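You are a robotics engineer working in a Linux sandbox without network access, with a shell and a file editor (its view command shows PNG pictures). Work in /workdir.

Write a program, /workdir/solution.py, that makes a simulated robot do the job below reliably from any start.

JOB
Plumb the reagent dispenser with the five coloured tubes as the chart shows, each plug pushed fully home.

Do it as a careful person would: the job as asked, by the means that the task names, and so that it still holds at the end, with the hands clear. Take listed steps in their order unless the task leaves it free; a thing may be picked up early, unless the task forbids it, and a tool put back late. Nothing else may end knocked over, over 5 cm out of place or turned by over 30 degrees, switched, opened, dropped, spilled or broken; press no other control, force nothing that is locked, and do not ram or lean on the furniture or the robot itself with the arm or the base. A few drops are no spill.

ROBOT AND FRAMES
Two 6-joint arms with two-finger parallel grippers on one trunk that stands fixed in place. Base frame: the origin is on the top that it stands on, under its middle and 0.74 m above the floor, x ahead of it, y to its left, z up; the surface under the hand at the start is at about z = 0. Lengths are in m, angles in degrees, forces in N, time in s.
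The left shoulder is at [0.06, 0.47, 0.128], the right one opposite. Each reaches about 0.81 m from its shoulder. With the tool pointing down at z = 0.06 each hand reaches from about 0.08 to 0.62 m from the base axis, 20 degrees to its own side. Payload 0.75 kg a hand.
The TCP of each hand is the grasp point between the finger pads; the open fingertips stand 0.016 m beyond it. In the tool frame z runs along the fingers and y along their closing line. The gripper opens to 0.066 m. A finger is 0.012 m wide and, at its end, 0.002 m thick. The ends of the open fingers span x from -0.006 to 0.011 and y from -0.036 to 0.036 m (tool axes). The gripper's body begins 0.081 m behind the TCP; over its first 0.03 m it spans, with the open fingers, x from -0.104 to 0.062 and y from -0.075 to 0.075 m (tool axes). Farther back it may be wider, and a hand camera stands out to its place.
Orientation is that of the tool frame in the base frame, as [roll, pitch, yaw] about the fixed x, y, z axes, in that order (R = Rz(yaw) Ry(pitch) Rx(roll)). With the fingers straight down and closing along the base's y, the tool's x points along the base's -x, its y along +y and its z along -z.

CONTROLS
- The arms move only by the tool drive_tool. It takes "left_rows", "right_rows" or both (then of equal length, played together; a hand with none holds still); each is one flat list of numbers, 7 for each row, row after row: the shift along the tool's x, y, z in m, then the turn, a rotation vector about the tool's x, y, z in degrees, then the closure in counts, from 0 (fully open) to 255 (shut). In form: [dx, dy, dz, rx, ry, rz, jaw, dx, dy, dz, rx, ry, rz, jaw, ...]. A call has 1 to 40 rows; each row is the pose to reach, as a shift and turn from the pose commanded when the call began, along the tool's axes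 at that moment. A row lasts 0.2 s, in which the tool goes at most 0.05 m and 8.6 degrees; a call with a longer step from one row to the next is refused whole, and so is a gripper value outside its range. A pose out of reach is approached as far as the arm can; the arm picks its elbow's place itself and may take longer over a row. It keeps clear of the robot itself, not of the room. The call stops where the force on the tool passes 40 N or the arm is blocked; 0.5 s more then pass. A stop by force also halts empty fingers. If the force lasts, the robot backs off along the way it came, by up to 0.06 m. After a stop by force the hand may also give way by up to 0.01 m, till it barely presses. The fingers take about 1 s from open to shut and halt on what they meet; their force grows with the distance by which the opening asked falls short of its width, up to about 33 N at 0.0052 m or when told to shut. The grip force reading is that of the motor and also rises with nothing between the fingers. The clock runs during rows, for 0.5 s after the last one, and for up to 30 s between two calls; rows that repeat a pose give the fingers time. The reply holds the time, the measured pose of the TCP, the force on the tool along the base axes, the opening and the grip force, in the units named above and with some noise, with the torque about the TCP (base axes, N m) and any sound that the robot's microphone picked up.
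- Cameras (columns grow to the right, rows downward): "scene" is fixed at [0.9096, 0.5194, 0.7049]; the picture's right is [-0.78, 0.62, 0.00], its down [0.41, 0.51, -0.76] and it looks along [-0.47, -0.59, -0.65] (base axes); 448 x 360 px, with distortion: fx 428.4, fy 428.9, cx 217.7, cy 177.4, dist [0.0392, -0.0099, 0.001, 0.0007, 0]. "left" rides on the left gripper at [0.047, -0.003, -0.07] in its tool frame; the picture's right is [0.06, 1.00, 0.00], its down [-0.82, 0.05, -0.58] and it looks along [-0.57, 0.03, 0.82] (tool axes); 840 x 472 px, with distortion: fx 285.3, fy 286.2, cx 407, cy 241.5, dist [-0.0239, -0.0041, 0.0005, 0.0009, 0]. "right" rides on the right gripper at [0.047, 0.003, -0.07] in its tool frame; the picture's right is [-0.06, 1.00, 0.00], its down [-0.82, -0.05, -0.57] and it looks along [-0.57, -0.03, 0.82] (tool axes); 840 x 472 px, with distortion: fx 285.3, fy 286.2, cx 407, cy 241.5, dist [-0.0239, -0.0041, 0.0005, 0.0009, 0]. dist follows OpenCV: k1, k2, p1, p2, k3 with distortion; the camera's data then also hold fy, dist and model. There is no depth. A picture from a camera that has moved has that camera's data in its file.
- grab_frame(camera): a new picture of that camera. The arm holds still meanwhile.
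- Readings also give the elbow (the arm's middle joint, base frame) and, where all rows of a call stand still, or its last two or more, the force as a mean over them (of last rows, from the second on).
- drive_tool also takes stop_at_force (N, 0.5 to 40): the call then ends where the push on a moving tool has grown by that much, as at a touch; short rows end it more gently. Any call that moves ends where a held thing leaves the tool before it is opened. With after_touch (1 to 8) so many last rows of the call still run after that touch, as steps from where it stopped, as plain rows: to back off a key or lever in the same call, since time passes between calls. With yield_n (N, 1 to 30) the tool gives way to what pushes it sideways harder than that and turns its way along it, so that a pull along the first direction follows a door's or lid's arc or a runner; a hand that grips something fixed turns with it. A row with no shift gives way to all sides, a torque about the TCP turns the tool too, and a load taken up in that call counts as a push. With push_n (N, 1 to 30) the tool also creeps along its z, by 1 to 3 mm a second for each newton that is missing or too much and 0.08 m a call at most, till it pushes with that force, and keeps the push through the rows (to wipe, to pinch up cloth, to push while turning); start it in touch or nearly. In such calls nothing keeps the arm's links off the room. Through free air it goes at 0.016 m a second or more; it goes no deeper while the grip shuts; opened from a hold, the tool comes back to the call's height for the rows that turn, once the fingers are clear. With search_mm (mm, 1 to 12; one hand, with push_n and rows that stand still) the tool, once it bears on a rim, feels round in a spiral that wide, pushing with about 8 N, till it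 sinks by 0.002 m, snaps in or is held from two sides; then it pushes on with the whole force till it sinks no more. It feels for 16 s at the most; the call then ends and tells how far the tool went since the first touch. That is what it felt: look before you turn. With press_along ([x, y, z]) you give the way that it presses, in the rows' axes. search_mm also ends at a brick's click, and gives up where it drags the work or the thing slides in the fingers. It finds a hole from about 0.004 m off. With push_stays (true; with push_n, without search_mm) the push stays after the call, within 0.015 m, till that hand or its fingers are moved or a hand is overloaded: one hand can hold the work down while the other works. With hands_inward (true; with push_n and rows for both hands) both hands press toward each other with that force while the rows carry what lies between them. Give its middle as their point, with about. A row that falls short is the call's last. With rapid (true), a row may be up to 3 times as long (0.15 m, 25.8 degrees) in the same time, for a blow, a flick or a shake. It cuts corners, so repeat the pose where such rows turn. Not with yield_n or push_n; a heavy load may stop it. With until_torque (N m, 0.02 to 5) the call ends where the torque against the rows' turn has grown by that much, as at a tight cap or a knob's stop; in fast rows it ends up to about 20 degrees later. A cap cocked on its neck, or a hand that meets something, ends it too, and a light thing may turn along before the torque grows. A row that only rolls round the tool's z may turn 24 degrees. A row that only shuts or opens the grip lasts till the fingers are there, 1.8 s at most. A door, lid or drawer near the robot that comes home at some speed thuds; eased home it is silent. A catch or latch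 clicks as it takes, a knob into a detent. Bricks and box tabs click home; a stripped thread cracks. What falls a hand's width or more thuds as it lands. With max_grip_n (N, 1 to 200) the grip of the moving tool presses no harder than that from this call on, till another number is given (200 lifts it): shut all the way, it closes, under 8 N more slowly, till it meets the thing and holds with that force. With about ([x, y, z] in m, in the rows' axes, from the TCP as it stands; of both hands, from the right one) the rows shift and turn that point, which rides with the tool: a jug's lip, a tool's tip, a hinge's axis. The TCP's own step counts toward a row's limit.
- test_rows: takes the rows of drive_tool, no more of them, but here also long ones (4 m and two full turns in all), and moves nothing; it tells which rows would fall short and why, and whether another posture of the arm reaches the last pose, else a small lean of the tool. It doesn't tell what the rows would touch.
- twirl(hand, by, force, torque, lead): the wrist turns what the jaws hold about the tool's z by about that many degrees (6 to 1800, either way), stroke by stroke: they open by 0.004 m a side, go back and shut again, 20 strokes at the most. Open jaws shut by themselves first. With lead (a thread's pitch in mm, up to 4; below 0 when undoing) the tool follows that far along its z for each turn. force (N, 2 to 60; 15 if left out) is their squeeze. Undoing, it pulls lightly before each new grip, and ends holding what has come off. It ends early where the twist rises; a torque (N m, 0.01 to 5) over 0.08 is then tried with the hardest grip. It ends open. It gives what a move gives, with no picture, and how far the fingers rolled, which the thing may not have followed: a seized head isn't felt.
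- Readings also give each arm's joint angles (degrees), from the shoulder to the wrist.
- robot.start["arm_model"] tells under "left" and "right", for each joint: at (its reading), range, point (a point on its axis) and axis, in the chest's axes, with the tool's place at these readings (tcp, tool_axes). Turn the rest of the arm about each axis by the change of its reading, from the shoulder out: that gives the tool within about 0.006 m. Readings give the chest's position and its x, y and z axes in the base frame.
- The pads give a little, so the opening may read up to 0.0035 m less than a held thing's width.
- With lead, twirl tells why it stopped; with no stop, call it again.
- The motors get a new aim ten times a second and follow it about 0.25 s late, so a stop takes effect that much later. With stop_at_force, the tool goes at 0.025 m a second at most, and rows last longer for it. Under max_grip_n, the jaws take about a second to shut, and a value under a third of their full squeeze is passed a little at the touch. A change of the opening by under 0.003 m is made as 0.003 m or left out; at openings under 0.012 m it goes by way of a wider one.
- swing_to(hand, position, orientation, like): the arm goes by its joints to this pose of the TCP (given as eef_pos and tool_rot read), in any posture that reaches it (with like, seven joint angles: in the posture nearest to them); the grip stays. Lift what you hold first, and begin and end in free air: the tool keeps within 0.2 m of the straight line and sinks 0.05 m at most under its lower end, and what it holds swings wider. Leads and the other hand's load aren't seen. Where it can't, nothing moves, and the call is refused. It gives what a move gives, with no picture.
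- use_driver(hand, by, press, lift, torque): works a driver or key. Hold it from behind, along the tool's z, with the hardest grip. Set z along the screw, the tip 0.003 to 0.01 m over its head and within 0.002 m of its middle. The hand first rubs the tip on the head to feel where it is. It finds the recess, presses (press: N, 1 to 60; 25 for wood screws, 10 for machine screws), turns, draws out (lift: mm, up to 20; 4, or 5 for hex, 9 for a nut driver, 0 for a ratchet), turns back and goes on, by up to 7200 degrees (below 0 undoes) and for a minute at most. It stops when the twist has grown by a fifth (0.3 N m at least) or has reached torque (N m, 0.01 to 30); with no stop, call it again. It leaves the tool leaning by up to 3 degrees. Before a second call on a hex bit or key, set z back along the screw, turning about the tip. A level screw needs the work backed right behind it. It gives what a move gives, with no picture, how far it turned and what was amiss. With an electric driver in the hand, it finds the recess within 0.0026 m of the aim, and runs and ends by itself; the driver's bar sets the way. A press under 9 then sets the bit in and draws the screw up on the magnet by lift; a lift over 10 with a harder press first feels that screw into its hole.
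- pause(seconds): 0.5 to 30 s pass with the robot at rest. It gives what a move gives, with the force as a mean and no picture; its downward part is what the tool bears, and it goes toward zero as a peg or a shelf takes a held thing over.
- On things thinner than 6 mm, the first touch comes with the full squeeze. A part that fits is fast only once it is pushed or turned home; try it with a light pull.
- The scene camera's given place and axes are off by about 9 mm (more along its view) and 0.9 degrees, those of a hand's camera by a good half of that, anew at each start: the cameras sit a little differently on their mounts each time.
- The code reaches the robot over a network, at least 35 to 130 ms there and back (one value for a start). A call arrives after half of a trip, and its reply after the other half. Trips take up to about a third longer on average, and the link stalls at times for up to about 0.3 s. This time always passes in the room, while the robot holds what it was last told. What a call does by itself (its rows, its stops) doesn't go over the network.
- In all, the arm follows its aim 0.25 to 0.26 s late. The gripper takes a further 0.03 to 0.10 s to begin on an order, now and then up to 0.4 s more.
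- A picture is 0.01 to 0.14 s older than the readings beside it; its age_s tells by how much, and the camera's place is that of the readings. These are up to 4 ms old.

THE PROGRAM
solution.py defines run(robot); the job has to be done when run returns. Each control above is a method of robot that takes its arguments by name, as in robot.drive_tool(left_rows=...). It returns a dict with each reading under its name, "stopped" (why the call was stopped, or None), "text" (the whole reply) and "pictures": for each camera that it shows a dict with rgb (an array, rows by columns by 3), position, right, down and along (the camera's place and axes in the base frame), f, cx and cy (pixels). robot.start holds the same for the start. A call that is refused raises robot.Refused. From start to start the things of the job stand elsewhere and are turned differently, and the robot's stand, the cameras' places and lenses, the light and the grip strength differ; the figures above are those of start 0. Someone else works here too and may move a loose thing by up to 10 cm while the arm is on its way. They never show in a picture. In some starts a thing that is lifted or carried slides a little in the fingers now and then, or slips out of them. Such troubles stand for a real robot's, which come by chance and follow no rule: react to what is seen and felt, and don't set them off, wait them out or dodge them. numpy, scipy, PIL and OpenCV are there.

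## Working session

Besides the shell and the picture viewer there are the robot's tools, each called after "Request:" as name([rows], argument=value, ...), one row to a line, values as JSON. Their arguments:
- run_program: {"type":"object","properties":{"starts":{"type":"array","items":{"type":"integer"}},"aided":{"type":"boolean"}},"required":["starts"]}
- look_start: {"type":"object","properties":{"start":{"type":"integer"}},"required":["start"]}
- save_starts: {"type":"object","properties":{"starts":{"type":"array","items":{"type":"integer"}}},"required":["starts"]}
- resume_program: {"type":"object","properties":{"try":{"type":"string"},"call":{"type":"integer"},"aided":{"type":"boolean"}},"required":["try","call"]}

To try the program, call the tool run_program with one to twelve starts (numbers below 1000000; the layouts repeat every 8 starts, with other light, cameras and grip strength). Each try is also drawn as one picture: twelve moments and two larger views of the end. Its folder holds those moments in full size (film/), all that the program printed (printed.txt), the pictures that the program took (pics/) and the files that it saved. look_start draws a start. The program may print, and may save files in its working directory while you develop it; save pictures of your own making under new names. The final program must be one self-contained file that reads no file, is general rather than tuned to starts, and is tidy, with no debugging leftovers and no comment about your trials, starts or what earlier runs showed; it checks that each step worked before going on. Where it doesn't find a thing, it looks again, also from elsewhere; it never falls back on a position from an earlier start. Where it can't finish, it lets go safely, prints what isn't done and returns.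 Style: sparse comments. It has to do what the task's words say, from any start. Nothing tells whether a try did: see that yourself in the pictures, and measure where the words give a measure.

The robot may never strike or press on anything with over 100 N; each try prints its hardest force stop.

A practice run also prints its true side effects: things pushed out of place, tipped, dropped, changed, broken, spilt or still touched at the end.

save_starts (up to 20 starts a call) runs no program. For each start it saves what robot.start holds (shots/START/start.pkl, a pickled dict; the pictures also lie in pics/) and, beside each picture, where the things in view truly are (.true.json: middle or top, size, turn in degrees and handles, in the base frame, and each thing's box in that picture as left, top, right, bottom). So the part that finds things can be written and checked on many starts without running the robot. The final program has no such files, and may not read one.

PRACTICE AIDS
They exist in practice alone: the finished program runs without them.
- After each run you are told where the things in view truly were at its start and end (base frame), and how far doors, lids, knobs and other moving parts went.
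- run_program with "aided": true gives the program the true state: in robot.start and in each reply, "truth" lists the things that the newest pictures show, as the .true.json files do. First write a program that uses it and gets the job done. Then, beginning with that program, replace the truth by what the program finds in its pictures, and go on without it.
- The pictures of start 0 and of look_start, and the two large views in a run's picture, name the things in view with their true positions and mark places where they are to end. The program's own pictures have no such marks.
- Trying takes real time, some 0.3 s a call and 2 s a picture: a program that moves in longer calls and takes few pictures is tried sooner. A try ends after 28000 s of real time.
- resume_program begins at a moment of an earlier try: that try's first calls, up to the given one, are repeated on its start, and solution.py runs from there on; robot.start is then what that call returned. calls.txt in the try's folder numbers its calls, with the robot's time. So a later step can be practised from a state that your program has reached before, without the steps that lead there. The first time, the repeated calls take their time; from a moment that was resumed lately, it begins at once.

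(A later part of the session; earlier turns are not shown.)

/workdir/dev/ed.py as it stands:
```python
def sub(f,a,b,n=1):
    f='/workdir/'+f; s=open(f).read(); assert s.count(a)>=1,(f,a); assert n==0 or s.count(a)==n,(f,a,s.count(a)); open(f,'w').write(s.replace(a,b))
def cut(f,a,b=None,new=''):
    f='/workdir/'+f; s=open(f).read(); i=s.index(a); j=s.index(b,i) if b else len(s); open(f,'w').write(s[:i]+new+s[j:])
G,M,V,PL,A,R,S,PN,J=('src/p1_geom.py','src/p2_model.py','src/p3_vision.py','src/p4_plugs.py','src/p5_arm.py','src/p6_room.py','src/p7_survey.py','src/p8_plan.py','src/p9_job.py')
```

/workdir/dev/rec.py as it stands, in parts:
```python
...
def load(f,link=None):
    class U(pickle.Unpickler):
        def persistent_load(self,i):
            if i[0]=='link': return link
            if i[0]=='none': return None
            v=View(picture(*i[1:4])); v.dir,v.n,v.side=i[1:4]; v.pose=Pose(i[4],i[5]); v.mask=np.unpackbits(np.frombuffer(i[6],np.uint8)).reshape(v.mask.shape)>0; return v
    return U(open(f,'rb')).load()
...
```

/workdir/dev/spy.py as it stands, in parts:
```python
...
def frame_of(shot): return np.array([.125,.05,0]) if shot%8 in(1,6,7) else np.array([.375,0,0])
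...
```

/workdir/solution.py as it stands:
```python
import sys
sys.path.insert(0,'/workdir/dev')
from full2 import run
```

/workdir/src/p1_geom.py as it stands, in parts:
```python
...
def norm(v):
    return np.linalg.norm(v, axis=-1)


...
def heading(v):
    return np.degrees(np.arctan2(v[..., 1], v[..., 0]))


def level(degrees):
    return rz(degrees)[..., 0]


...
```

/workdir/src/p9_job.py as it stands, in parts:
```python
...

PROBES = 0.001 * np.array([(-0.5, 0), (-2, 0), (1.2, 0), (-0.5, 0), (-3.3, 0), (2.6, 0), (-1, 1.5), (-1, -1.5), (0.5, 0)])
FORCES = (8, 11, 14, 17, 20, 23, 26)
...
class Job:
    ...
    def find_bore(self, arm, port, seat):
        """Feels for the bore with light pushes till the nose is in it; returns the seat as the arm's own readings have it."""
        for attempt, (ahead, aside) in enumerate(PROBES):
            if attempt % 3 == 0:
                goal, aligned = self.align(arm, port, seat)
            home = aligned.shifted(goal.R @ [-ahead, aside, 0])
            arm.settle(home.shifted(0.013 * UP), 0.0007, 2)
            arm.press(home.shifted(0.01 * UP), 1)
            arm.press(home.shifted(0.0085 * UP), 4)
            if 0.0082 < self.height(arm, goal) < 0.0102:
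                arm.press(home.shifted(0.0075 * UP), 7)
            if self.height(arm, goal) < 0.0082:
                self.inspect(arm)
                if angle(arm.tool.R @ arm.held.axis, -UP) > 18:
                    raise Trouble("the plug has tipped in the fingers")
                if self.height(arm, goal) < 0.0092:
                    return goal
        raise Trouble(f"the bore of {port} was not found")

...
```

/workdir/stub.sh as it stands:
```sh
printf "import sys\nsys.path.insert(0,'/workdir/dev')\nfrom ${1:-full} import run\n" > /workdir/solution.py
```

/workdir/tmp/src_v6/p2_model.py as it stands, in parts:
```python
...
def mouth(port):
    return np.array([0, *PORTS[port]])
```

View /workdir/runs/040_start49/m.png

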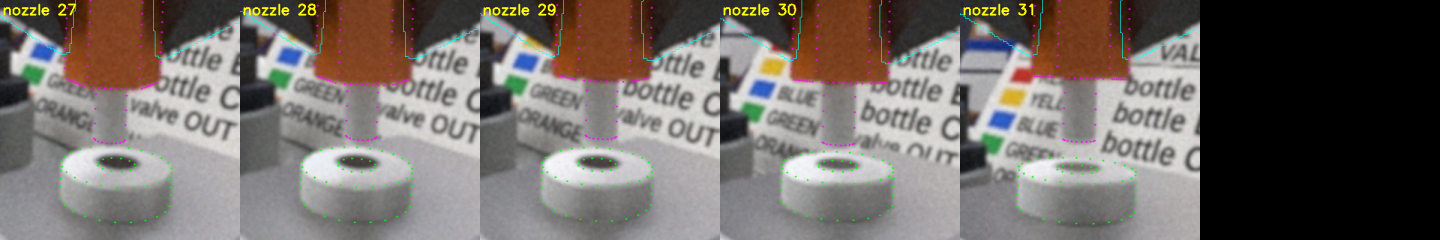

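```bash
cd /workdir/dev; cat > k12.py <<'E'
import sys
from spy import *
rows=[]
for run in sys.argv[1:]:
 for d in sorted(glob.glob('/workdir/runs/'+run+'*')):
  if not os.path.exists(d+'/log.txt'): continue
  F=frame_of(int(d.split('start')[1])); txt=open(d+'/log.txt').read(); L={e['n']:e for e in pickle.load(open(d+'/looks.pkl','rb'))}
  for m in re.finditer(r'held (\w) (\d+) gap ([\d.]+) pad \[(.*?)\] lean ([\d.]+).*?\n port (.*?) hd (-?\d+) fix \[(.*?)\] (\d+) ([\d.]+) tip \[(.*?)\] tilt ([\d.]+)\n([^\n]*)',txt):
    n=int(m[2]); port=m[6]; e=L[n]
    if not e['truth']: continue
    T=[t for t in e['truth'] if t['name'].endswith('plug') and norm(np.array(t['centre'])-F-mouth(port)-.025*UP)<.012]
    if not T: continue
    t=T[0]; c=np.array(t['centre'])-F-mouth(port); tail=rz(t['yaw'])@ry(t['tilt'])@UP; tip=c-.021*tail
    dd=level(heading(e['pose'].R[:,2])); tt=np.array([tip@dd,tip@np.cross(UP,dd),tip[2]])*1e3; est=np.array(m[11].split(),float)
    rows.append((d[-11:],n,m[1],port,float(m[3]),np.array(m[4].split(),float),float(m[5]),int(m[9]),est,tt,m[13].count('[1N'),e['truth'] and t['name']))
for r in rows: print(r[0],r[1],r[2],f'{r[3]:9}',r[11][:3],r[4],'pad',r[5][[0,2]],'lean',r[6],'f',r[7],'est',r[8],'true-est',(r[9]-r[8]).round(1),'pecks',r[10])
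E=np.array([r[9]-r[8] for r in rows]); print(len(E),E.mean(0).round(2),E.std(0).round(2))
E
python k12.py 035 040 039 | cut -c1-170
```

```text
035_start41 25 l nozzle    ora 0.0129 pad [-2.8 -0.3] lean 53.0 f 24 est [-1.1  1.3  5. ] true-est [-1.4  0.2 -1. ] pecks 1
035_start41 28 r pump OUT  ora 0.0148 pad [ 1.1 -1.3] lean 52.0 f 31 est [-1.8  0.2  2.5] true-est [-1.  -0.2 -1.5] pecks 1
035_start41 48 l valve 1   blu 0.0148 pad [ 2.  -2.7] lean 51.6 f 42 est [3.7 1.6 3.2] true-est [-3.8 -0.2 -0.2] pecks 0
035_start41 52 r bottle C  blu 0.0129 pad [-1.8 -0.9] lean 54.1 f 39 est [-1.8 -1.8  3.2] true-est [ 0.7 -0.  -1.2] pecks 3
035_start41 85 l valve 2   red 0.0129 pad [-4.3  1.1] lean 55.3 f 44 est [1.  3.6 5.6] true-est [-1.3 -1.1 -0.6] pecks 0
035_start41 89 r bottle A  red 0.0148 pad [ 0.9 -3.2] lean 53.0 f 44 est [2.  0.8 6.8] true-est [-1.3 -0.8 -0.8] pecks 3
035_start41 111 l pump IN   gre 0.0148 pad [ 2.4 -1.8] lean 50.6 f 40 est [2.  1.6 3.1] true-est [-3.2 -0.5 -1.1] pecks 3
035_start41 115 r valve OUT gre 0.0129 pad [2.  0.1] lean 52.5 f 46 est [-0.6 -0.1  2.1] true-est [-1.3 -0.1 -1.1] pecks 3
035_start41 139 l valve 3   yel 0.0148 pad [ 1.5 -1.9] lean 53.7 f 49 est [-1.8  2.1  2.8] true-est [-2.6 -0.  -0.7] pecks 3
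035_start41 143 r bottle B  yel 0.0129 pad [ 1.3 -1.4] lean 53.4 f 40 est [ 3.7 -3.6 -0.4] true-est [-1.7  1.3 -0.6] pecks 0
035_start42 26 l nozzle    ora 0.0128 pad [-0.2  0.2] lean 53.3 f 28 est [1.5 1.6 4.9] true-est [-3.3 -0.3 -0.8] pecks 3
035_start42 30 r pump OUT  ora 0.0147 pad [ 1.5 -1.2] lean 52.6 f 32 est [ 2.  -3.1  5.5] true-est [-1.2  0.1 -1.5] pecks 0
035_start42 50 l valve 1   blu 0.0145 pad [ 2. -2.] lean 52.6 f 38 est [-2.9 -0.5  2.2] true-est [-0.8  0.2 -1.2] pecks 0
035_start42 54 r bottle C  blu 0.0128 pad [-1.1 -1.4] lean 53.0 f 38 est [ 0.  -0.4  3.7] true-est [-1.   0.6 -0.7] pecks 1
035_start42 72 l valve 2   red 0.0145 pad [-2.9 -1.3] lean 47.5 f 46 est [-1.1 -0.1  4.2] true-est [-1.8  0.4 -1.2] pecks 3
035_start42 75 r bottle A  red 0.0147 pad [ 0.7 -1.4] lean 52.3 f 46 est [ 0.9 -0.1  4.3] true-est [-0.5  0.1 -1.3] pecks 1
035_start42 96 l valve 3   yel 0.0147 pad [-0.2  0.6] lean 53.7 f 44 est [-0.3  0.2  4.7] true-est [-1.8  0.2 -1.7] pecks 1
035_start42 104 r bottle B  yel 0.0145 pad [-2.8 -6. ] lean 57.3 f 46 est [-2.7 -1.   3.3] true-est [ 0.9 -2.6 -1.2] pecks 1
035_start42 126 l valve OUT gre 0.0128 pad [-3.9  0.9] lean 55.2 f 35 est [1.2 2.2 3. ] true-est [-0.4 -0.2 -1. ] pecks 3
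035_start42 129 r pump IN   gre 0.013 pad [-2.4 -2.8] lean 66.3 f 29 est [-0.4 -1.4  4.9] true-est [-2.3  0.8 -0.9] pecks 3
035_start42 209 l valve 2   red 0.0137 pad [ 1.6 -2.1] lean 52.0 f 52 est [1.2 2.7 3. ] true-est [-2.2  0.1 -1. ] pecks 1
035_start42 212 r bottle A  red 0.0145 pad [-0.3 -1.1] lean 53.3 f 42 est [1.2 0.9 2.8] true-est [-1.4  0.1 -0.8] pecks 3
035_start43 26 l nozzle    ora 0.0128 pad [-1.8  0.1] lean 53.5 f 30 est [-0.5  1.8  4.7] true-est [-2.2  0.5 -0.7] pecks 3
035_start43 29 r pump OUT  ora 0.0146 pad [-0.  -1.7] lean 52.1 f 34 est [-0.2  0.2  3.3] true-est [-1.4 -0.4 -1.3] pecks 1
035_start43 48 l valve 1   blu 0.0146 pad [ 0.8 -0.6] lean 51.7 f 41 est [ 0.1 -0.6  2.5] true-est [-1.4  0.9 -1.5] pecks 1
035_start43 51 r bottle C  blu 0.0129 pad [-2.9 -1. ] lean 54.0 f 45 est [-0.3 -1.5  4.7] true-est [-0.8  0.7 -0.7] pecks 3
035_start43 74 l valve 2   red 0.0146 pad [-1.  -2.5] lean 65.3 f 40 est [1.  0.6 4.6] true-est [-2.1  0.2 -1.6] pecks 3
035_start43 77 r bottle A  red 0.0146 pad [ 1.9 -1.5] lean 52.6 f 50 est [-0.9 -2.1  5.8] true-est [-0.7  0.  -0.8] pecks 1
035_start43 106 l valve 3   yel 0.0146 pad [ 0.2 -1.1] lean 53.3 f 42 est [-1.  -0.1  5.2] true-est [-0.8  0.3 -1.2] pecks 1
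035_start43 109 r bottle B  yel 0.0129 pad [-0.5  1.2] lean 53.1 f 40 est [1.8 0.7 4.9] true-est [-1.9  0.  -0.9] pecks 3
035_start43 142 l valve OUT gre 0.0128 pad [0.1 1.3] lean 58.6 f 39 est [-0.7  0.2  5.2] true-est [-0.4 -0.4 -1.2] pecks 1
035_start43 145 r pump IN   gre 0.0146 pad [-1.6 -0.3] lean 62.3 f 24 est [-0.2  0.3  4.9] true-est [-2.7  0.3 -0.9] pecks 1
035_start44 29 l nozzle    ora 0.013 pad [-1.8 -0.3] lean 53.3 f 31 est [0.1 0.8 3.3] true-est [-2.   0.8 -1.3] pecks 1
035_start44 32 r pump OUT  ora 0.0147 pad [ 0.5 -2.1] lean 52.6 f 31 est [-0.5  2.9  2.2] true-est [-1.5 -0.1 -1.2] pecks 0
035_start44 51 l valve 1   blu 0.0147 pad [ 0.6 -0.1] lean 52.0 f 42 est [-0.  -1.7  4.3] true-est [-1.1 -0.1 -1.3] pecks 1
035_start44 54 r bottle C  blu 0.0144 pad [-0.8 -2.2] lean 52.4 f 44 est [-0.9  0.8  5.2] true-est [-1.   0.3 -1.2] pecks 1
035_start44 76 l valve 2   red 0.014 pad [ 0.6 -0. ] lean 53.0 f 46 est [ 0.5 -2.2  5.3] true-est [-0.4  0.3 -1.3] pecks 1
035_start44 79 r bottle A  red 0.0147 pad [-0.3 -3.2] lean 52.8 f 46 est [-0.8  0.   3.2] true-est [ 0.2 -0.1 -1.2] pecks 3
035_start44 182 l valve OUT gre 0.0128 pad [-0.5 -1.3] lean 58.4 f 36 est [-0.  -0.8  2. ] true-est [-0.6  0.  -1. ] pecks 1
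035_start45 27 l valve 1   blu 0.0148 pad [-0.4 -2.1] lean 53.1 f 43 est [-2.4 -1.1  7.1] true-est [-1.   0.2 -1.1] pecks 0
035_start45 31 r bottle C  blu 0.0143 pad [-2.7 -1.6] lean 52.8 f 43 est [ 3.4 -0.5  4.5] true-est [-1.4  0.2 -1.5] pecks 3
035_start45 51 l valve 2   red 0.0132 pad [-3.4 -0.7] lean 53.0 f 41 est [-0.9 -0.5  5.2] true-est [-0.4  0.6 -1.2] pecks 1
035_start45 54 r bottle A  red 0.0146 pad [-0.8 -1.8] lean 54.1 f 42 est [-0.8 -1.2  4.7] true-est [ 0.8  0.2 -1.7] pecks 1
035_start45 73 l nozzle    ora 0.0146 pad [-0.1 -1. ] lean 52.3 f 29 est [0.1 0.8 3.9] true-est [-1.5  0.2 -0.9] pecks 1
035_start45 76 r pump OUT  ora 0.0146 pad [ 0.4 -1.7] lean 52.1 f 30 est [-0.1  0.8  3. ] true-est [-1.   0.1 -1. ] pecks 1
035_start45 104 l valve 3   yel 0.0148 pad [-0.5 -1.4] lean 53.4 f 40 est [-1.3 -0.5  4.9] true-est [-1.3  0.1 -0.9] pecks 1
035_start45 107 r bottle B  yel 0.0132 pad [-0.6  3.4] lean 50.6 f 46 est [0.5 1.2 6.4] true-est [ 0.4  0.3 -1.4] pecks 1
035_start45 135 l valve OUT gre 0.0143 pad [ 1.9 -5.1] lean 55.3 f 41 est [-0.7  0.4  5.6] true-est [-3.4  0.9 -0.6] pecks 3
035_start45 138 r pump IN   gre 0.0129 pad [-0.9  0.8] lean 54.3 f 39 est [-1.5  0.4  4.9] true-est [-0.1  0.  -0.9] pecks 1
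035_start46 39 l nozzle    ora 0.0129 pad [-1.8 -1.3] lean 53.3 f 29 est [-0.7  0.8  5.2] true-est [-1.  -0.2 -1.2] pecks 1
035_start46 42 r pump OUT  ora 0.0148 pad [ 0.3 -0.3] lean 51.1 f 32 est [ 0.7 -1.4  3. ] true-est [-2.1 -0.3 -1. ] pecks 1
035_start46 61 l valve 1   blu 0.0148 pad [-0.  -1.2] lean 53.4 f 46 est [ 2.2 -1.3  4.9] true-est [-2.3  0.5 -1.9] pecks 1
035_start46 64 r bottle C  blu 0.0144 pad [-1.  -0.6] lean 52.9 f 41 est [-0.9 -0.7  4.1] true-est [-0.5 -0.7 -1.1] pecks 1
035_start46 171 l pump IN   gre 0.0148 pad [ 0.2 -0.2] lean 52.7 f 39 est [-0.2 -0.8  4. ] true-est [-2.3  0.1 -1. ] pecks 3
035_start46 174 r valve OUT gre 0.0129 pad [ 2.1 -0.1] lean 64.2 f 39 est [2.  0.3 0.6] true-est [-2.  -0.3 -0.6] pecks 0
035_start47 28 l nozzle    ora 0.0145 pad [-0.2 -0.7] lean 53.4 f 23 est [-0.4  1.5  4.5] true-est [-1.5 -0.6 -0.5] pecks 3
035_start47 31 r pump OUT  ora 0.0147 pad [-0.1 -1. ] lean 51.0 f 31 est [1.  0.4 3.4] true-est [-1.6 -0.1 -1.4] pecks 3
035_start47 49 l valve 1   blu 0.0147 pad [ 1.6 -1. ] lean 51.4 f 44 est [0.6 0.3 4. ] true-est [-1.6  0.5 -1. ] pecks 1
035_start47 52 r bottle C  blu 0.0146 pad [-2.1 -2.8] lean 54.1 f 38 est [0.7 0.8 4.6] true-est [-1.7  0.3 -0.6] pecks 3
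035_start47 75 l valve 2   red 0.0131 pad [-0.5  0.6] lean 53.4 f 43 est [-0.9  0.2  5.2] true-est [-1.8 -0.8 -1.1] pecks 1
035_start47 78 r bottle A  red 0.0145 pad [ 0.6 -5.1] lean 51.5 f 49 est [-0.7  2.8  6. ] true-est [-0.4 -0.3 -1. ] pecks 3
035_start47 103 l pump IN   gre 0.0147 pad [ 0.7 -1.2] lean 52.4 f 39 est [-0.6 -0.1  3.4] true-est [-1.7  0.4 -1.4] pecks 3
035_start47 106 r valve OUT gre 0.0135 pad [ 4.5 -1.8] lean 52.8 f 49 est [2.3 1.  4.3] true-est [-2.5 -0.3 -1.3] pecks 3
035_start47 135 l valve 3   yel 0.0147 pad [ 1.6 -1.1] lean 52.2 f 57 est [-0.3 -0.3  4.6] true-est [-1.1  0.4 -1.6] pecks 1
035_start47 138 r bottle B  yel 0.0138 pad [-0.8 -1.7] lean 53.5 f 50 est [ 0.7 -0.6  2.8] true-est [-1.4 -0.5 -0.8] pecks 3
040_start48 30 l nozzle    ora 0.0129 pad [-5. -2.] lean 54.4 f 26 est [ 1.  -1.2  3.8] true-est [-1.5 -0.1 -1.8] pecks 3
040_start48 33 r pump OUT  ora 0.0144 pad [-0.4 -0. ] lean 56.3 f 29 est [-1.4 -0.7  7.2] true-est [-0.1  2.4 -1.1] pecks 1
040_start49 27 l nozzle    ora 0.0149 pad [-2.2 -0.3] lean 54.2 f 22 est [-1.1  1.5  4.8] true-est [-1.6  0.8 -0.8] pecks 3
040_start49 29 l nozzle    ora 0.0149 pad [-1.1  0.6] lean 57.9 f 26 est [-1.7 -0.4  5.5] true-est [-4.8  0.7 -0.2] pecks 3
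040_start49 30 l nozzle    ora 0.0149 pad [-2.3  0.5] lean 62.0 f 27 est [-3.6  0.2  4.8] true-est [-3.2  0.  -0.6] pecks 0
70 [-1.42  0.08 -1.06] [1.04 0.61 0.35]
```

```bash
cd /workdir/dev; cat ../runs/035*/log.txt ../runs/040*/log.txt | grep -o '\[1N.*' | sed 's/ held.*//' | cut -c1-150 | awk '{print}' | head -90
```

```text
[1N 8.8 ] [4N 6.6 ]
[1N 10.9 ] [4N 9.9 ] [7N 5.9 ]
[1N 9.8 ] [4N 9.8 ] [1N 9.8 ] [4N 9.8 ] [1N 9.5 ] [4N 7.2 ]
[1N 10.3 ] [4N 10.3 ] [7N 10.4 ] [1N 10.3 ] [4N 10.5 ] [1N 10.2 ] [4N 7.5 ]
[1N 9.6 ] [4N 9.6 ] [7N 9.5 ] [1N 9.5 ] [4N 9.4 ] [7N 9.4 ] [1N 9.5 ] [4N 8.1 ] [7N 5.8 ]
[1N 9.4 ] [4N 9.0 ] [7N 8.9 ] [1N 9.0 ] [4N 9.1 ] [1N 8.9 ] [4N 7.0 ]
[1N 9.6 ] [4N 9.5 ] [7N 9.4 ] [1N 9.7 ] [4N 9.7 ] [7N 9.6 ] [1N 9.4 ] [4N 9.4 ] [7N 9.3 ]
[1N 10.2 ] [4N 9.8 ] [7N 9.4 ] [1N 9.5 ] [4N 9.3 ] [7N 9.4 ] [1N 9.7 ] [4N 8.8 ] [7N 5.5 ]
[1N 11.2 ] [4N 10.3 ] [7N 10.3 ] [1N 10.3 ] [4N 10.3 ] [7N 10.3 ] [1N 10.7 ] [4N 6.2 ]
[1N 10.5 ] [4N 9.7 ] [7N 9.7 ] [1N 9.8 ] [4N 9.7 ] [7N 9.7 ] [1N 9.5 ] [4N 9.4 ] [7N 9.4 ]
[1N 9.7 ] [4N 9.6 ] [7N 9.6 ] [1N 10.3 ] [4N 9.9 ] [1N 9.5 ] [4N 6.7 ]
[1N 11.6 ] [4N 11.7 ] [1N 11.6 ] [4N 12.3 ] [1N 11.2 ] [4N 9.2 ]
[1N 9.2 ] [4N 9.1 ] [7N 9.1 ] [1N 9.1 ] [4N 9.1 ] [7N 9.0 ] [1N 9.2 ] [4N 9.1 ] [7N 9.0 ]
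[1N 9.1 ] [4N 9.1 ] [7N 9.0 ] [1N 9.1 ] [4N 9.0 ] [7N 8.9 ] [1N 9.0 ] [4N 6.6 ]
[1N 9.2 ] [4N 9.4 ] [7N 9.1 ] [1N 9.8 ] [4N 9.5 ] [7N 9.3 ] [1N 9.1 ] [4N 7.3 ]
[1N 11.0 ] [4N 8.5 ]
[1N 10.3 ] [4N 8.0 ]
[1N 10.8 ] [4N 10.3 ] [7N 10.3 ] [1N 10.4 ] [4N 10.4 ] [7N 10.3 ] [1N 9.4 ] [4N 8.2 ]
[1N 10.9 ] [4N 8.9 ]
[1N 10.3 ] [4N 8.2 ]
[1N 9.6 ] [4N 7.5 ]
[1N 10.8 ] [4N 10.7 ] [1N 10.7 ] [4N 10.6 ] [7N 10.5 ] [1N 10.7 ] [4N 8.5 ]
[1N 9.7 ] [4N 9.7 ] [7N 9.6 ] [1N 9.8 ] [4N 9.7 ] [7N 9.7 ] [1N 9.7 ] [4N 8.1 ] [7N 5.9 ]
[1N 10.0 ] [4N 8.2 ]
[1N 10.9 ] [4N 11.0 ] [1N 11.0 ] [4N 10.9 ] [7N 10.8 ] [1N 10.8 ] [4N 10.9 ]
[1N 10.9 ] [4N 11.0 ] [1N 10.9 ] [4N 10.9 ] [7N 10.7 ] [1N 10.5 ] [4N 8.4 ]
[1N 9.8 ] [4N 9.8 ] [7N 9.7 ] [1N 9.8 ] [4N 9.8 ] [7N 9.7 ] [1N 9.7 ] [4N 7.9 ]
[1N 11.1 ] [4N 8.3 ]
[1N 10.5 ] [4N 8.3 ]
[1N 10.3 ] [4N 10.4 ] [1N 10.1 ] [4N 10.1 ] [7N 10.0 ] [1N 9.7 ] [4N 8.1 ]
[1N 11.0 ] [4N 10.3 ] [7N 10.2 ] [1N 10.3 ] [4N 10.2 ] [7N 10.2 ] [1N 10.0 ] [4N 8.9 ] [7N 5.1 ]
[1N 9.2 ] [4N 7.6 ]
[1N 10.4 ] [4N 7.9 ]
[1N 9.9 ] [4N 9.8 ] [7N 10.0 ] [1N 9.9 ] [4N 9.9 ] [7N 9.9 ] [1N 9.4 ] [4N 6.8 ]
[1N 9.9 ] [4N 7.5 ]
[1N 10.5 ] [4N 10.4 ] [7N 5.7 ]
[1N 10.7 ] [4N 8.1 ]
[1N 10.1 ] [4N 10.0 ] [7N 4.7 ]
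[1N 10.1 ] [4N 7.9 ]
[1N 10.2 ] [4N 8.1 ]
[1N 10.2 ] [4N 7.5 ]
[1N 11.3 ] [4N 11.3 ] [1N 11.4 ] [4N 11.2 ] [1N 10.0 ] [4N 8.5 ]
[1N 9.8 ] [4N 7.1 ]
[1N 10.0 ] [4N 7.1 ]
[1N 10.1 ] [4N 10.4 ] [7N 10.1 ] [1N 11.0 ] [4N 10.4 ] [7N 10.3 ] [1N 10.7 ] [4N 7.9 ]
[1N 9.7 ] [4N 7.3 ]
[1N 10.0 ] [4N 8.9 ] [7N 6.0 ]
[1N 9.6 ] [4N 7.6 ] [7N 6.0 ]
[1N 9.2 ] [4N 7.7 ] [7N 6.9 ]
[1N 9.6 ] [4N 7.3 ]
[1N 9.7 ] [4N 7.4 ]
[1N 9.8 ] [4N 9.4 ] [7N 9.4 ] [1N 9.4 ] [4N 9.4 ] [7N 9.3 ] [1N 10.2 ] [4N 7.1 ]
[1N 9.5 ] [4N 9.4 ] [7N 4.9 ]
[1N 8.8 ] [4N 7.4 ] [7N 4.6 ]
[1N 10.2 ] [4N 7.1 ]
[1N 10.0 ] [4N 7.6 ]
[1N 10.1 ] [4N 7.4 ]
[1N 9.7 ] [4N 9.6 ] <drag l c555 423 deepest 13> <drag l c556 198 deepest 13> [1N 9.5 ] [4N 9.5 ] <drag l c559 744 deepest 13> <drag l c560 259 deepes
[1N 11.0 ] [4N 10.8 ] [1N 11.3 ] [4N 10.7 ] [7N 10.7 ] <drag r c589 110 deepest 13> [1N 10.6 ] [4N 9.5 ] [7N 7.8 ]
[1N 9.4 ] [4N 9.4 ] [7N 9.3 ] [1N 9.4 ] [4N 9.3 ] [7N 9.3 ] [1N 9.3 ] [4N 7.9 ] [7N 5.6 ]
[1N 10.2 ] [4N 10.2 ] [7N 10.1 ] [1N 10.1 ] [4N 10.1 ] [7N 10.1 ] [1N 9.1 ] [4N 8.1 ]
[1N 10.3 ] [4N 8.1 ]
[1N 9.9 ] [4N 9.9 ] [7N 10.1 ] [1N 10.0 ] [4N 10.3 ] [7N 10.3 ] [1N 10.0 ] [4N 10.2 ] [7N 10.1 ]
[1N 10.2 ] [4N 10.4 ] [7N 10.0 ] [1N 10.4 ] [4N 10.2 ] [7N 10.1 ] [1N 10.0 ] [4N 7.8 ]
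[1N 10.2 ] [4N 7.9 ]
[1N 9.0 ] [4N 9.2 ] [1N 9.2 ] [4N 9.4 ] [1N 8.8 ] [4N 6.6 ]
[1N 10.2 ] [4N 10.2 ] [1N 10.4 ] [4N 10.4 ] [1N 10.0 ] [4N 7.9 ]
[1N 11.4 ] [4N 10.9 ] [7N 10.6 ] [1N 10.5 ] [4N 10.5 ] [7N 10.4 ] [1N 10.2 ] [4N 8.8 ]
[1N 10.1 ] [4N 7.6 ]
[1N 11.1 ] [4N 11.1 ] [7N 11.0 ] [1N 10.8 ] [4N 10.9 ] [7N 10.8 ] [1N 11.1 ] [4N 8.0 ]
[1N 11.4 ] [4N 11.3 ] [1N 11.1 ] [4N 11.1 ] [7N 11.0 ] [1N 11.1 ] [4N 9.0 ]
[1N 10.6 ] [4N 7.6 ] [7N 4.6 ]
[1N 9.9 ] [4N 9.7 ] [7N 9.7 ] [1N 9.9 ] [4N 9.8 ] [7N 9.7 ] [1N 9.4 ] [4N 9.4 ] [7N 9.1 ]
[1N 9.8 ] [4N 9.6 ] [7N 9.6 ] [1N 9.7 ] [4N 9.5 ] [7N 9.4 ] [1N 9.1 ] [4N 8.9 ] [7N 8.9 ]
[1N 10.3 ] [4N 10.2 ] [1N 10.1 ] [4N 10.1 ] [1N 10.0 ] [4N 10.1 ]
[1N 10.1 ] [4N 10.0 ] [7N 9.9 ] [1N 10.1 ] [4N 10.0 ] [7N 9.8 ]
```

```bash
cd /workdir/dev; python - <<'E'
from ed import *
sub(J,"PROBES = 0.001 * np.array([(-0.5, 0), (-2, 0), (1.2, 0), (-0.5, 0), (-3.3, 0), (2.6, 0), (-1, 1.5), (-1, -1.5), (0.5, 0)])",
"PROBES = 0.001 * np.array([(1.3, 0), (2.9, 0), (-0.3, 0), (1.6, 0), (4.2, 0), (-1.6, 0), (1.6, 1.5), (1.6, -1.5), (3.2, 0)])")
sub(J,"""            if attempt % 3 == 0:
                goal, aligned""","""            if attempt % 3 == 0:
                arm.leans = arm.leans[-1:] if attempt else arm.leans
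                goal, aligned""")
E
cd ..; sh stub.sh full
```

```text
(no output)
```

Request:
run_program(starts=[56,57,58,59,60,62,63], aided=true)

```text
start 56: the program ran to its end; ended at 835 s after 538 calls; force stops 0; side effects: plumb yellow tube a is still touched; plumb yellow tube b is still touched; plumb yellow tube is still touched; picture: runs/041_start56/film.png
truly, at the start (base frame, m): red tube middle [0.557, -0.225, 0.005]; red plug middle [0.486, -0.119, 0.008], turned -143.0 degrees; red plug middle [0.468, -0.147, 0.007], turned 134.0 degrees; yellow tube middle [0.462, 0.119, 0.003]; yellow plug middle [0.506, 0.009, 0.007], turned -62.0 degrees; yellow plug middle [0.471, 0.001, 0.007], turned -86.0 degrees; blue tube middle [0.562, 0.24, 0.003]; blue plug middle [0.581, 0.153, 0.007], turned -86.0 degrees; blue plug middle [0.545, 0.153, 0.007], turned -86.0 degrees; green tube middle [0.56, 0.034, 0.003]; green plug middle [0.587, -0.045, 0.007], turned -82.0 degrees; green plug middle [0.551, -0.049, 0.007], turned -72.0 degrees; orange tube middle [0.555, -0.241, 0.006]; orange plug middle [0.6, -0.163, 0.008], turned 153.0 degrees; orange plug middle [0.566, -0.154, 0.008], turned 158.0 degrees; tubing chart middle [0.193, 0.145, 0.133], turned 80.0 degrees
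truly, at the end (base frame, m): red tube middle [0.395, -0.168, 0.145]; red plug middle [0.375, -0.036, 0.07], turned -94.0 degrees; red plug middle [0.376, -0.293, 0.129], turned -86.0 degrees; yellow tube middle [0.297, -0.149, 0.209]; yellow plug middle [0.357, -0.011, 0.108], turned -28.0 degrees; yellow plug middle [0.345, -0.228, 0.159], turned 168.0 degrees; blue tube middle [0.398, -0.127, 0.128]; blue plug middle [0.375, -0.157, 0.129], turned -100.0 degrees; blue plug middle [0.375, -0.072, 0.07], turned -89.0 degrees; green tube middle [0.563, 0.034, 0.003]; green plug middle [0.587, -0.046, 0.007], turned -167.0 degrees; green plug middle [0.555, -0.05, 0.007], turned -70.0 degrees; orange tube middle [0.403, 0.187, 0.131]; dye bottle middle [0.375, -0.225, 0.064], turned 90.0 degrees; buffer bottle middle [0.376, -0.292, 0.064], turned 90.0 degrees; rinse bottle middle [0.375, -0.157, 0.064], turned 90.0 degrees
@402 yellow tube: the plug could not be lined up with valve 3
@430 yellow tube: the plug could not be lined up with valve 3
@430 yellow tube: no room to lay the plug down
@457 yellow tube: the plug could not be lined up with valve 3
@484 yellow tube: the plug could not be lined up with valve 3
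@484 yellow tube: no room to lay the plug down
@511 yellow tube: the plug could not be lined up with valve 3
@538 yellow tube: the plug could not be lined up with valve 3
@538 yellow tube: no room to lay the plug down
CAP
MB 530 calls 538 cpu 137 pecks [1, 1, 1, 1, 1, 1] homes [1.2, 0.2, 0.6, 0.0, 0.5, 0.7]

start 57: the program ran to its end; ended at 924 s after 562 calls; force stops 0; side effects: none; picture: runs/041_start57/film.png
truly, at the start (base frame, m): red tube middle [0.206, -0.223, 0.004]; red plug middle [0.25, -0.11, 0.007], turned -16.0 degrees; red plug middle [0.219, -0.098, 0.007], turned -13.0 degrees; yellow tube middle [0.262, 0.153, 0.003]; yellow plug middle [0.252, 0.033, 0.007], turned -48.0 degrees; yellow plug middle [0.219, 0.048, 0.007], turned -128.0 degrees; blue tube middle [0.327, 0.291, 0.003]; blue plug middle [0.333, 0.202, 0.007], turned -93.0 degrees; blue plug middle [0.298, 0.207, 0.007], turned -144.0 degrees; green tube middle [0.268, 0.034, 0.003]; green plug middle [0.243, -0.032, 0.007], turned -37.0 degrees; orange tube middle [0.279, -0.289, 0.003]; orange plug middle [0.322, -0.211, 0.007], turned -96.0 degrees; orange plug middle [0.296, -0.204, 0.007], turned -120.0 degrees; rinse bottle middle [0.125, -0.107, 0.064], turned 90.0 degrees; dye bottle middle [0.125, -0.175, 0.064], turned 90.0 degrees
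truly, at the end (base frame, m): red tube middle [0.113, -0.124, 0.162]; red plug middle [0.125, -0.243, 0.129], turned -62.0 degrees; red plug middle [0.125, 0.014, 0.07], turned 167.0 degrees; yellow tube middle [0.163, -0.056, 0.156]; yellow plug middle [0.125, 0.05, 0.07], turned -175.0 degrees; yellow plug middle [0.125, -0.175, 0.129], turned -18.0 degrees; blue tube middle [0.132, -0.043, 0.173]; blue plug middle [0.125, -0.022, 0.07], turned -135.0 degrees; green tube middle [0.107, 0.11, 0.143]; green plug middle [0.125, 0.152, 0.082], turned 5.0 degrees; green plug middle [0.124, 0.086, 0.07], turned -26.0 degrees; orange tube middle [0.123, 0.22, 0.18]; orange plug middle [0.125, 0.193, 0.082], turned -68.0 degrees; orange plug middle [0.125, 0.272, 0.116], turned -128.0 degrees; buffer bottle middle [0.125, -0.243, 0.064], turned 90.0 degrees; dye bottle middle [0.126, -0.175, 0.064], turned 90.0 degrees
@279 red tube: the plug in valve 2 is not home
@287 red tube: the fingers did not close on the plug
gauge 3 [0.5, 0.3, 0.2, 0.8, 0.5, -0.1, 0.5, 0.2, 0.2, -0.0]
All five tubes are plumbed.
MB 544 calls 562 cpu 119 pecks [1, 1, 2, 1, 7, 1, 1, 1, 1, 1] homes [0.7, 0.3, 0.4, -0.3, None, None, 0.5, -0.0, 0.7, 1.0, 0.3, 0.8, 0.5, 0.3, 0.5, 0.2, 0.5, 0.2, 0.2, 0.8, -0.1, -0.0]

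start 58: the program ran to its end; ended at 1018 s after 615 calls; force stops 0; side effects: none; picture: runs/041_start58/film.png
truly, at the start (base frame, m): red tube middle [0.478, -0.254, 0.003]; red plug middle [0.501, -0.132, 0.007], turned -81.0 degrees; red plug middle [0.465, -0.131, 0.007], turned -81.0 degrees; yellow tube middle [0.48, 0.136, 0.003]; yellow plug middle [0.51, 0.022, 0.007], turned -68.0 degrees; yellow plug middle [0.475, 0.018, 0.007], turned -93.0 degrees; blue tube middle [0.556, 0.274, 0.003]; blue plug middle [0.562, 0.186, 0.007], turned -94.0 degrees; blue plug middle [0.527, 0.191, 0.007], turned -94.0 degrees; green tube middle [0.584, -0.021, 0.003]; green plug middle [0.574, -0.105, 0.007], turned -107.0 degrees; green plug middle [0.54, -0.093, 0.007], turned -98.0 degrees; orange tube middle [0.604, -0.29, 0.003]; orange plug middle [0.592, -0.202, 0.007], turned -63.0 degrees; orange plug middle [0.558, -0.214, 0.007], turned -67.0 degrees; rinse bottle middle [0.375, -0.157, 0.064], turned 90.0 degrees
truly, at the end (base frame, m): red tube middle [0.424, -0.16, 0.162]; red plug middle [0.375, -0.293, 0.129], turned -90.0 degrees; red plug middle [0.375, -0.036, 0.07], turned -136.0 degrees; yellow tube middle [0.396, -0.094, 0.188]; yellow plug middle [0.375, -0.001, 0.07], turned -109.0 degrees; yellow plug middle [0.375, -0.224, 0.129], turned -81.0 degrees; blue tube middle [0.382, -0.093, 0.171]; blue plug middle [0.375, -0.072, 0.07], turned -94.0 degrees; blue plug middle [0.375, -0.157, 0.129], turned -47.0 degrees; green tube middle [0.362, 0.101, 0.101]; green plug middle [0.375, 0.102, 0.082], turned -97.0 degrees; green plug middle [0.375, 0.035, 0.071], turned -2.0 degrees; orange tube middle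 [0.395, 0.195, 0.121]; orange plug middle [0.375, 0.221, 0.116], turned -108.0 degrees; orange plug middle [0.375, 0.142, 0.082], turned -91.0 degrees; buffer bottle middle [0.375, -0.293, 0.064], turned 90.0 degrees
gauge 8 [1.4, -0.0, -0.7, 0.6, 1.1, 0.3, 1.0, 0.2, 1.4, 0.8]
All five tubes are plumbed.
MB 528 calls 615 cpu 154 pecks [5, 1, 1, 1, 2, 1, 1, 1, 1, 1] homes [1.5, 0.5, 0.8, 0.8, 0.6, 1.0, 1.0, 0.8, 0.9, -0.4, 1.6, 1.3, 1.4, -0.0, -0.7, 0.6, 1.1, 0.2, 0.3, 1.0, 1.4, 0.8]

start 59: the program ran to its end; ended at 459 s after 310 calls; force stops 0; side effects: plumb orange tube a is still touched; plumb orange tube b is still touched; picture: runs/041_start59/film.png
truly, at the start (base frame, m): red tube middle [0.484, -0.176, 0.003]; red plug middle [0.508, -0.055, 0.007], turned -81.0 degrees; red plug middle [0.472, -0.053, 0.007], turned -81.0 degrees; yellow tube middle [0.495, 0.207, 0.003]; yellow plug middle [0.494, 0.086, 0.007], turned -153.0 degrees; yellow plug middle [0.461, 0.099, 0.007], turned -173.0 degrees; blue tube middle [0.544, 0.256, 0.003]; blue plug middle [0.559, 0.169, 0.007], turned -88.0 degrees; blue plug middle [0.523, 0.17, 0.007], turned -88.0 degrees; green tube middle [0.566, 0.011, 0.003]; green plug middle [0.582, -0.072, 0.007], turned -90.0 degrees; green plug middle [0.546, -0.07, 0.007], turned -81.0 degrees; orange tube middle [0.564, -0.338, 0.003]; orange plug middle [0.567, -0.25, 0.007], turned -74.0 degrees; orange plug middle [0.532, -0.256, 0.007], turned -77.0 degrees; tubing chart middle [0.188, 0.148, 0.133], turned 89.0 degrees
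truly, at the end (base frame, m): red tube middle [0.484, -0.176, 0.003]; red plug middle [0.508, -0.055, 0.007], turned -81.0 degrees; red plug middle [0.472, -0.053, 0.007], turned -81.0 degrees; yellow tube middle [0.494, 0.207, 0.003]; yellow plug middle [0.494, 0.086, 0.007], turned -164.0 degrees; yellow plug middle [0.46, 0.098, 0.007], turned -158.0 degrees; blue tube middle [0.544, 0.256, 0.003]; blue plug middle [0.559, 0.169, 0.007], turned -88.0 degrees; blue plug middle [0.523, 0.17, 0.007], turned -88.0 degrees; green tube middle [0.566, 0.011, 0.003]; green plug middle [0.582, -0.072, 0.007], turned -90.0 degrees; green plug middle [0.546, -0.07, 0.007], turned -81.0 degrees; orange tube middle [0.38, 0.206, 0.145]; orange plug middle [0.385, 0.231, 0.143], turned 179.0 degrees; orange plug middle [0.374, 0.141, 0.111], turned -95.0 degrees; tubing chart middle [0.188, 0.148, 0.133], turned 89.0 degrees
@77 orange tube: the fingers did not close on the plug
@99 orange tube: the fingers did not close on the plug
@133 orange tube: the plug slipped out of the fingers
@207 orange tube: the bore of nozzle was not found
@207 orange tube: no room to lay the plug down
@255 orange tube: the bore of nozzle was not found
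@306 orange tube: the bore of nozzle was not found
@306 orange tube: no room to lay the plug down
@310 orange tube: the plug slipped out of the fingers
CAP
MB 513 calls 310 cpu 62 pecks [27] homes []

start 60: the program ran to its end; ended at 858 s after 497 calls; force stops 0; side effects: none; picture: runs/041_start60/film.png
truly, at the start (base frame, m): red tube middle [0.474, -0.253, 0.003]; red plug middle [0.497, -0.131, 0.007], turned -85.0 degrees; red plug middle [0.461, -0.13, 0.007], turned -78.0 degrees; yellow tube middle [0.49, 0.08, 0.003]; yellow plug middle [0.503, -0.04, 0.007], turned -94.0 degrees; yellow plug middle [0.468, -0.031, 0.007], turned -122.0 degrees; blue tube middle [0.532, 0.147, 0.003]; blue plug middle [0.56, 0.063, 0.007], turned -80.0 degrees; blue plug middle [0.524, 0.058, 0.007], turned -80.0 degrees; green tube middle [0.57, 0.021, 0.003]; green plug middle [0.6, -0.044, 0.007], turned -91.0 degrees; green plug middle [0.564, -0.044, 0.007], turned -174.0 degrees; orange tube middle [0.525, -0.28, 0.003]; orange plug middle [0.555, -0.196, 0.007], turned -93.0 degrees; orange plug middle [0.519, -0.191, 0.007], turned -94.0 degrees; rinse bottle middle [0.375, -0.157, 0.064], turned 90.0 degrees
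truly, at the end (base frame, m): red tube middle [0.424, -0.163, 0.156]; red plug middle [0.376, -0.292, 0.129], turned -94.0 degrees; red plug middle [0.375, -0.036, 0.07], turned -137.0 degrees; yellow tube middle [0.417, -0.105, 0.148]; yellow plug middle [0.375, -0.225, 0.129], turned -121.0 degrees; yellow plug middle [0.375, 0.0, 0.07], turned -46.0 degrees; blue tube middle [0.384, -0.094, 0.168]; blue plug middle [0.375, -0.072, 0.07], turned -75.0 degrees; blue plug middle [0.375, -0.157, 0.129], turned -28.0 degrees; green tube middle [0.374, 0.078, 0.116]; green plug middle [0.375, 0.102, 0.082], turned -58.0 degrees; green plug middle [0.375, 0.036, 0.07], turned -150.0 degrees; orange tube middle [0.38, 0.166, 0.176]; orange plug middle [0.375, 0.142, 0.082], turned -95.0 degrees; orange plug middle [0.375, 0.222, 0.116], turned -125.0 degrees; buffer bottle middle [0.376, -0.293, 0.064], turned 90.0 degrees
gauge 5 [0.9, 0.1, None, 0.1, 0.4, 0.7, 1.0, 0.4, 0.6, 0.1]
All five tubes are plumbed.
MB 525 calls 497 cpu 140 pecks [1, 1, 1, 1, 1, 1, 1, 1, 1, 1] homes [0.8, 0.7, 0.1, 0.3, 0.6, 0.8, 0.0, 0.6, 0.9, 0.1, 0.9, 0.1, 0.6, 0.1, 0.7, 0.4, 0.4, 1.0, 0.1]

start 62: the program ran to its end; ended at 883 s after 508 calls; force stops 0; side effects: none; picture: runs/041_start62/film.png
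truly, at the start (base frame, m): red tube middle [0.257, -0.205, 0.003]; red plug middle [0.249, -0.079, 0.007], turned -96.0 degrees; red plug middle [0.213, -0.093, 0.007], turned -87.0 degrees; yellow tube middle [0.263, 0.14, 0.003]; yellow plug middle [0.242, 0.024, 0.007], turned -66.0 degrees; yellow plug middle [0.209, 0.033, 0.007], turned -129.0 degrees; blue tube middle [0.329, 0.245, 0.004]; blue plug middle [0.32, 0.152, 0.007], turned -105.0 degrees; blue plug middle [0.262, 0.185, 0.011], turned 168.0 degrees; green tube middle [0.303, 0.082, 0.003]; green plug middle [0.32, 0.001, 0.007], turned -132.0 degrees; green plug middle [0.285, -0.001, 0.007], turned -91.0 degrees; orange tube middle [0.268, -0.218, 0.006]; orange plug middle [0.307, -0.14, 0.007], turned 83.0 degrees; orange plug middle [0.272, -0.128, 0.007], turned 77.0 degrees; rinse bottle middle [0.125, -0.107, 0.064], turned 90.0 degrees
truly, at the end (base frame, m): red tube middle [0.157, -0.102, 0.188]; red plug middle [0.125, -0.242, 0.129], turned -69.0 degrees; red plug middle [0.125, 0.013, 0.07], turned -94.0 degrees; yellow tube middle [0.121, -0.048, 0.2]; yellow plug middle [0.125, 0.05, 0.07], turned 174.0 degrees; yellow plug middle [0.125, -0.175, 0.129], turned 160.0 degrees; blue tube middle [0.145, -0.081, 0.126]; blue plug middle [0.125, -0.108, 0.129], turned -107.0 degrees; blue plug middle [0.125, -0.022, 0.07], turned -127.0 degrees; green tube middle [0.112, 0.108, 0.146]; green plug middle [0.125, 0.152, 0.082], turned 0.0 degrees; green plug middle [0.125, 0.086, 0.07], turned -55.0 degrees; orange tube middle [0.129, 0.215, 0.177]; orange plug middle [0.125, 0.192, 0.082], turned -72.0 degrees; orange plug middle [0.125, 0.272, 0.116], turned -155.0 degrees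; buffer bottle middle [0.126, -0.243, 0.064], turned 90.0 degrees
gauge 3 [0.9, 0.2, 1.1, 0.6, 1.0, 0.3, 0.9, 1.1, -0.1, -0.1]
All five tubes are plumbed.
MB 556 calls 508 cpu 133 pecks [1, 1, 1, 1, 1, 2, 1, 1, 1, 1] homes [0.9, 0.7, 0.2, 0.3, 1.5, 1.3, -0.0, 0.1, 0.6, 0.8, 0.9, 0.2, 0.9, 1.1, 1.0, 1.1, -0.1, 0.6, 0.3, -0.1]

start 63: the program ran to its end; ended at 956 s after 538 calls; force stops 0; side effects: none; picture: runs/041_start63/film.png
truly, at the start (base frame, m): red tube middle [0.201, -0.162, 0.003]; red plug middle [0.239, -0.047, 0.007], turned -106.0 degrees; red plug middle [0.204, -0.037, 0.007], turned -100.0 degrees; yellow tube middle [0.258, 0.144, 0.003]; yellow plug middle [0.252, 0.024, 0.007], turned -100.0 degrees; yellow plug middle [0.217, 0.033, 0.007], turned -108.0 degrees; blue tube middle [0.296, 0.29, 0.003]; blue plug middle [0.344, 0.215, 0.007], turned -66.0 degrees; blue plug middle [0.31, 0.202, 0.007], turned -65.0 degrees; green tube middle [0.344, 0.052, 0.003]; green plug middle [0.333, -0.032, 0.007], turned -108.0 degrees; green plug middle [0.299, -0.019, 0.007], turned -99.0 degrees; orange tube middle [0.346, -0.198, 0.003]; orange plug middle [0.316, -0.114, 0.007], turned -50.0 degrees; orange plug middle [0.285, -0.133, 0.007], turned -55.0 degrees; rinse bottle middle [0.125, -0.107, 0.064], turned 90.0 degrees
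truly, at the end (base frame, m): red tube middle [0.108, -0.098, 0.197]; red plug middle [0.125, -0.243, 0.129], turned -71.0 degrees; red plug middle [0.125, 0.014, 0.07], turned -90.0 degrees; yellow tube middle [0.167, -0.051, 0.166]; yellow plug middle [0.125, 0.05, 0.07], turned 175.0 degrees; yellow plug middle [0.125, -0.175, 0.129], turned -39.0 degrees; blue tube middle [0.13, -0.044, 0.175]; blue plug middle [0.125, -0.023, 0.07], turned -129.0 degrees; blue plug middle [0.125, -0.107, 0.129], turned -66.0 degrees; green tube middle [0.148, 0.123, 0.137]; green plug middle [0.125, 0.086, 0.07], turned -100.0 degrees; green plug middle [0.125, 0.152, 0.082], turned 6.0 degrees; orange tube middle [0.159, 0.236, 0.137]; orange plug middle [0.125, 0.272, 0.116], turned -71.0 degrees; orange plug middle [0.125, 0.192, 0.082], turned -71.0 degrees; buffer bottle middle [0.125, -0.243, 0.064], turned 89.0 degrees
<c213 the arm did not get to its pose: stopped in row 3 (left hand): the arm was blocked (upper arm on something outside); the commanded pose is now the measured one> <c215 the arm did not get to its pose: stopped in row 3 (left hand): the arm was blocked (upper arm on something outside); the commanded pose is now the measured one> <c220 the arm did not get to its pose: stopped in row 6 (left hand): the arm was blocked (upper arm on something outside); the commanded pose is now the measured one> <c524 the arm did not get to its pose: it fell short> <c526 the arm did not get to its pose: it fell short> gauge 3 [0.8, 0.3, 0.7, 0.8, 0.7, 0.5, -0.3, 0.5, 0.1, -0.0]
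All five tubes are plumbed.
MB 536 calls 538 cpu 129 pecks [1, 1, 1, 1, 1, 5, 1, 1, 1, 1] homes [1.0, 0.5, 0.6, 0.6, 0.5, 1.4, -0.1, 0.7, 0.7, 0.2, 0.8, 0.3, -0.3, 0.7, 0.7, 0.5, 0.1, 0.8, 0.5, -0.0]
```

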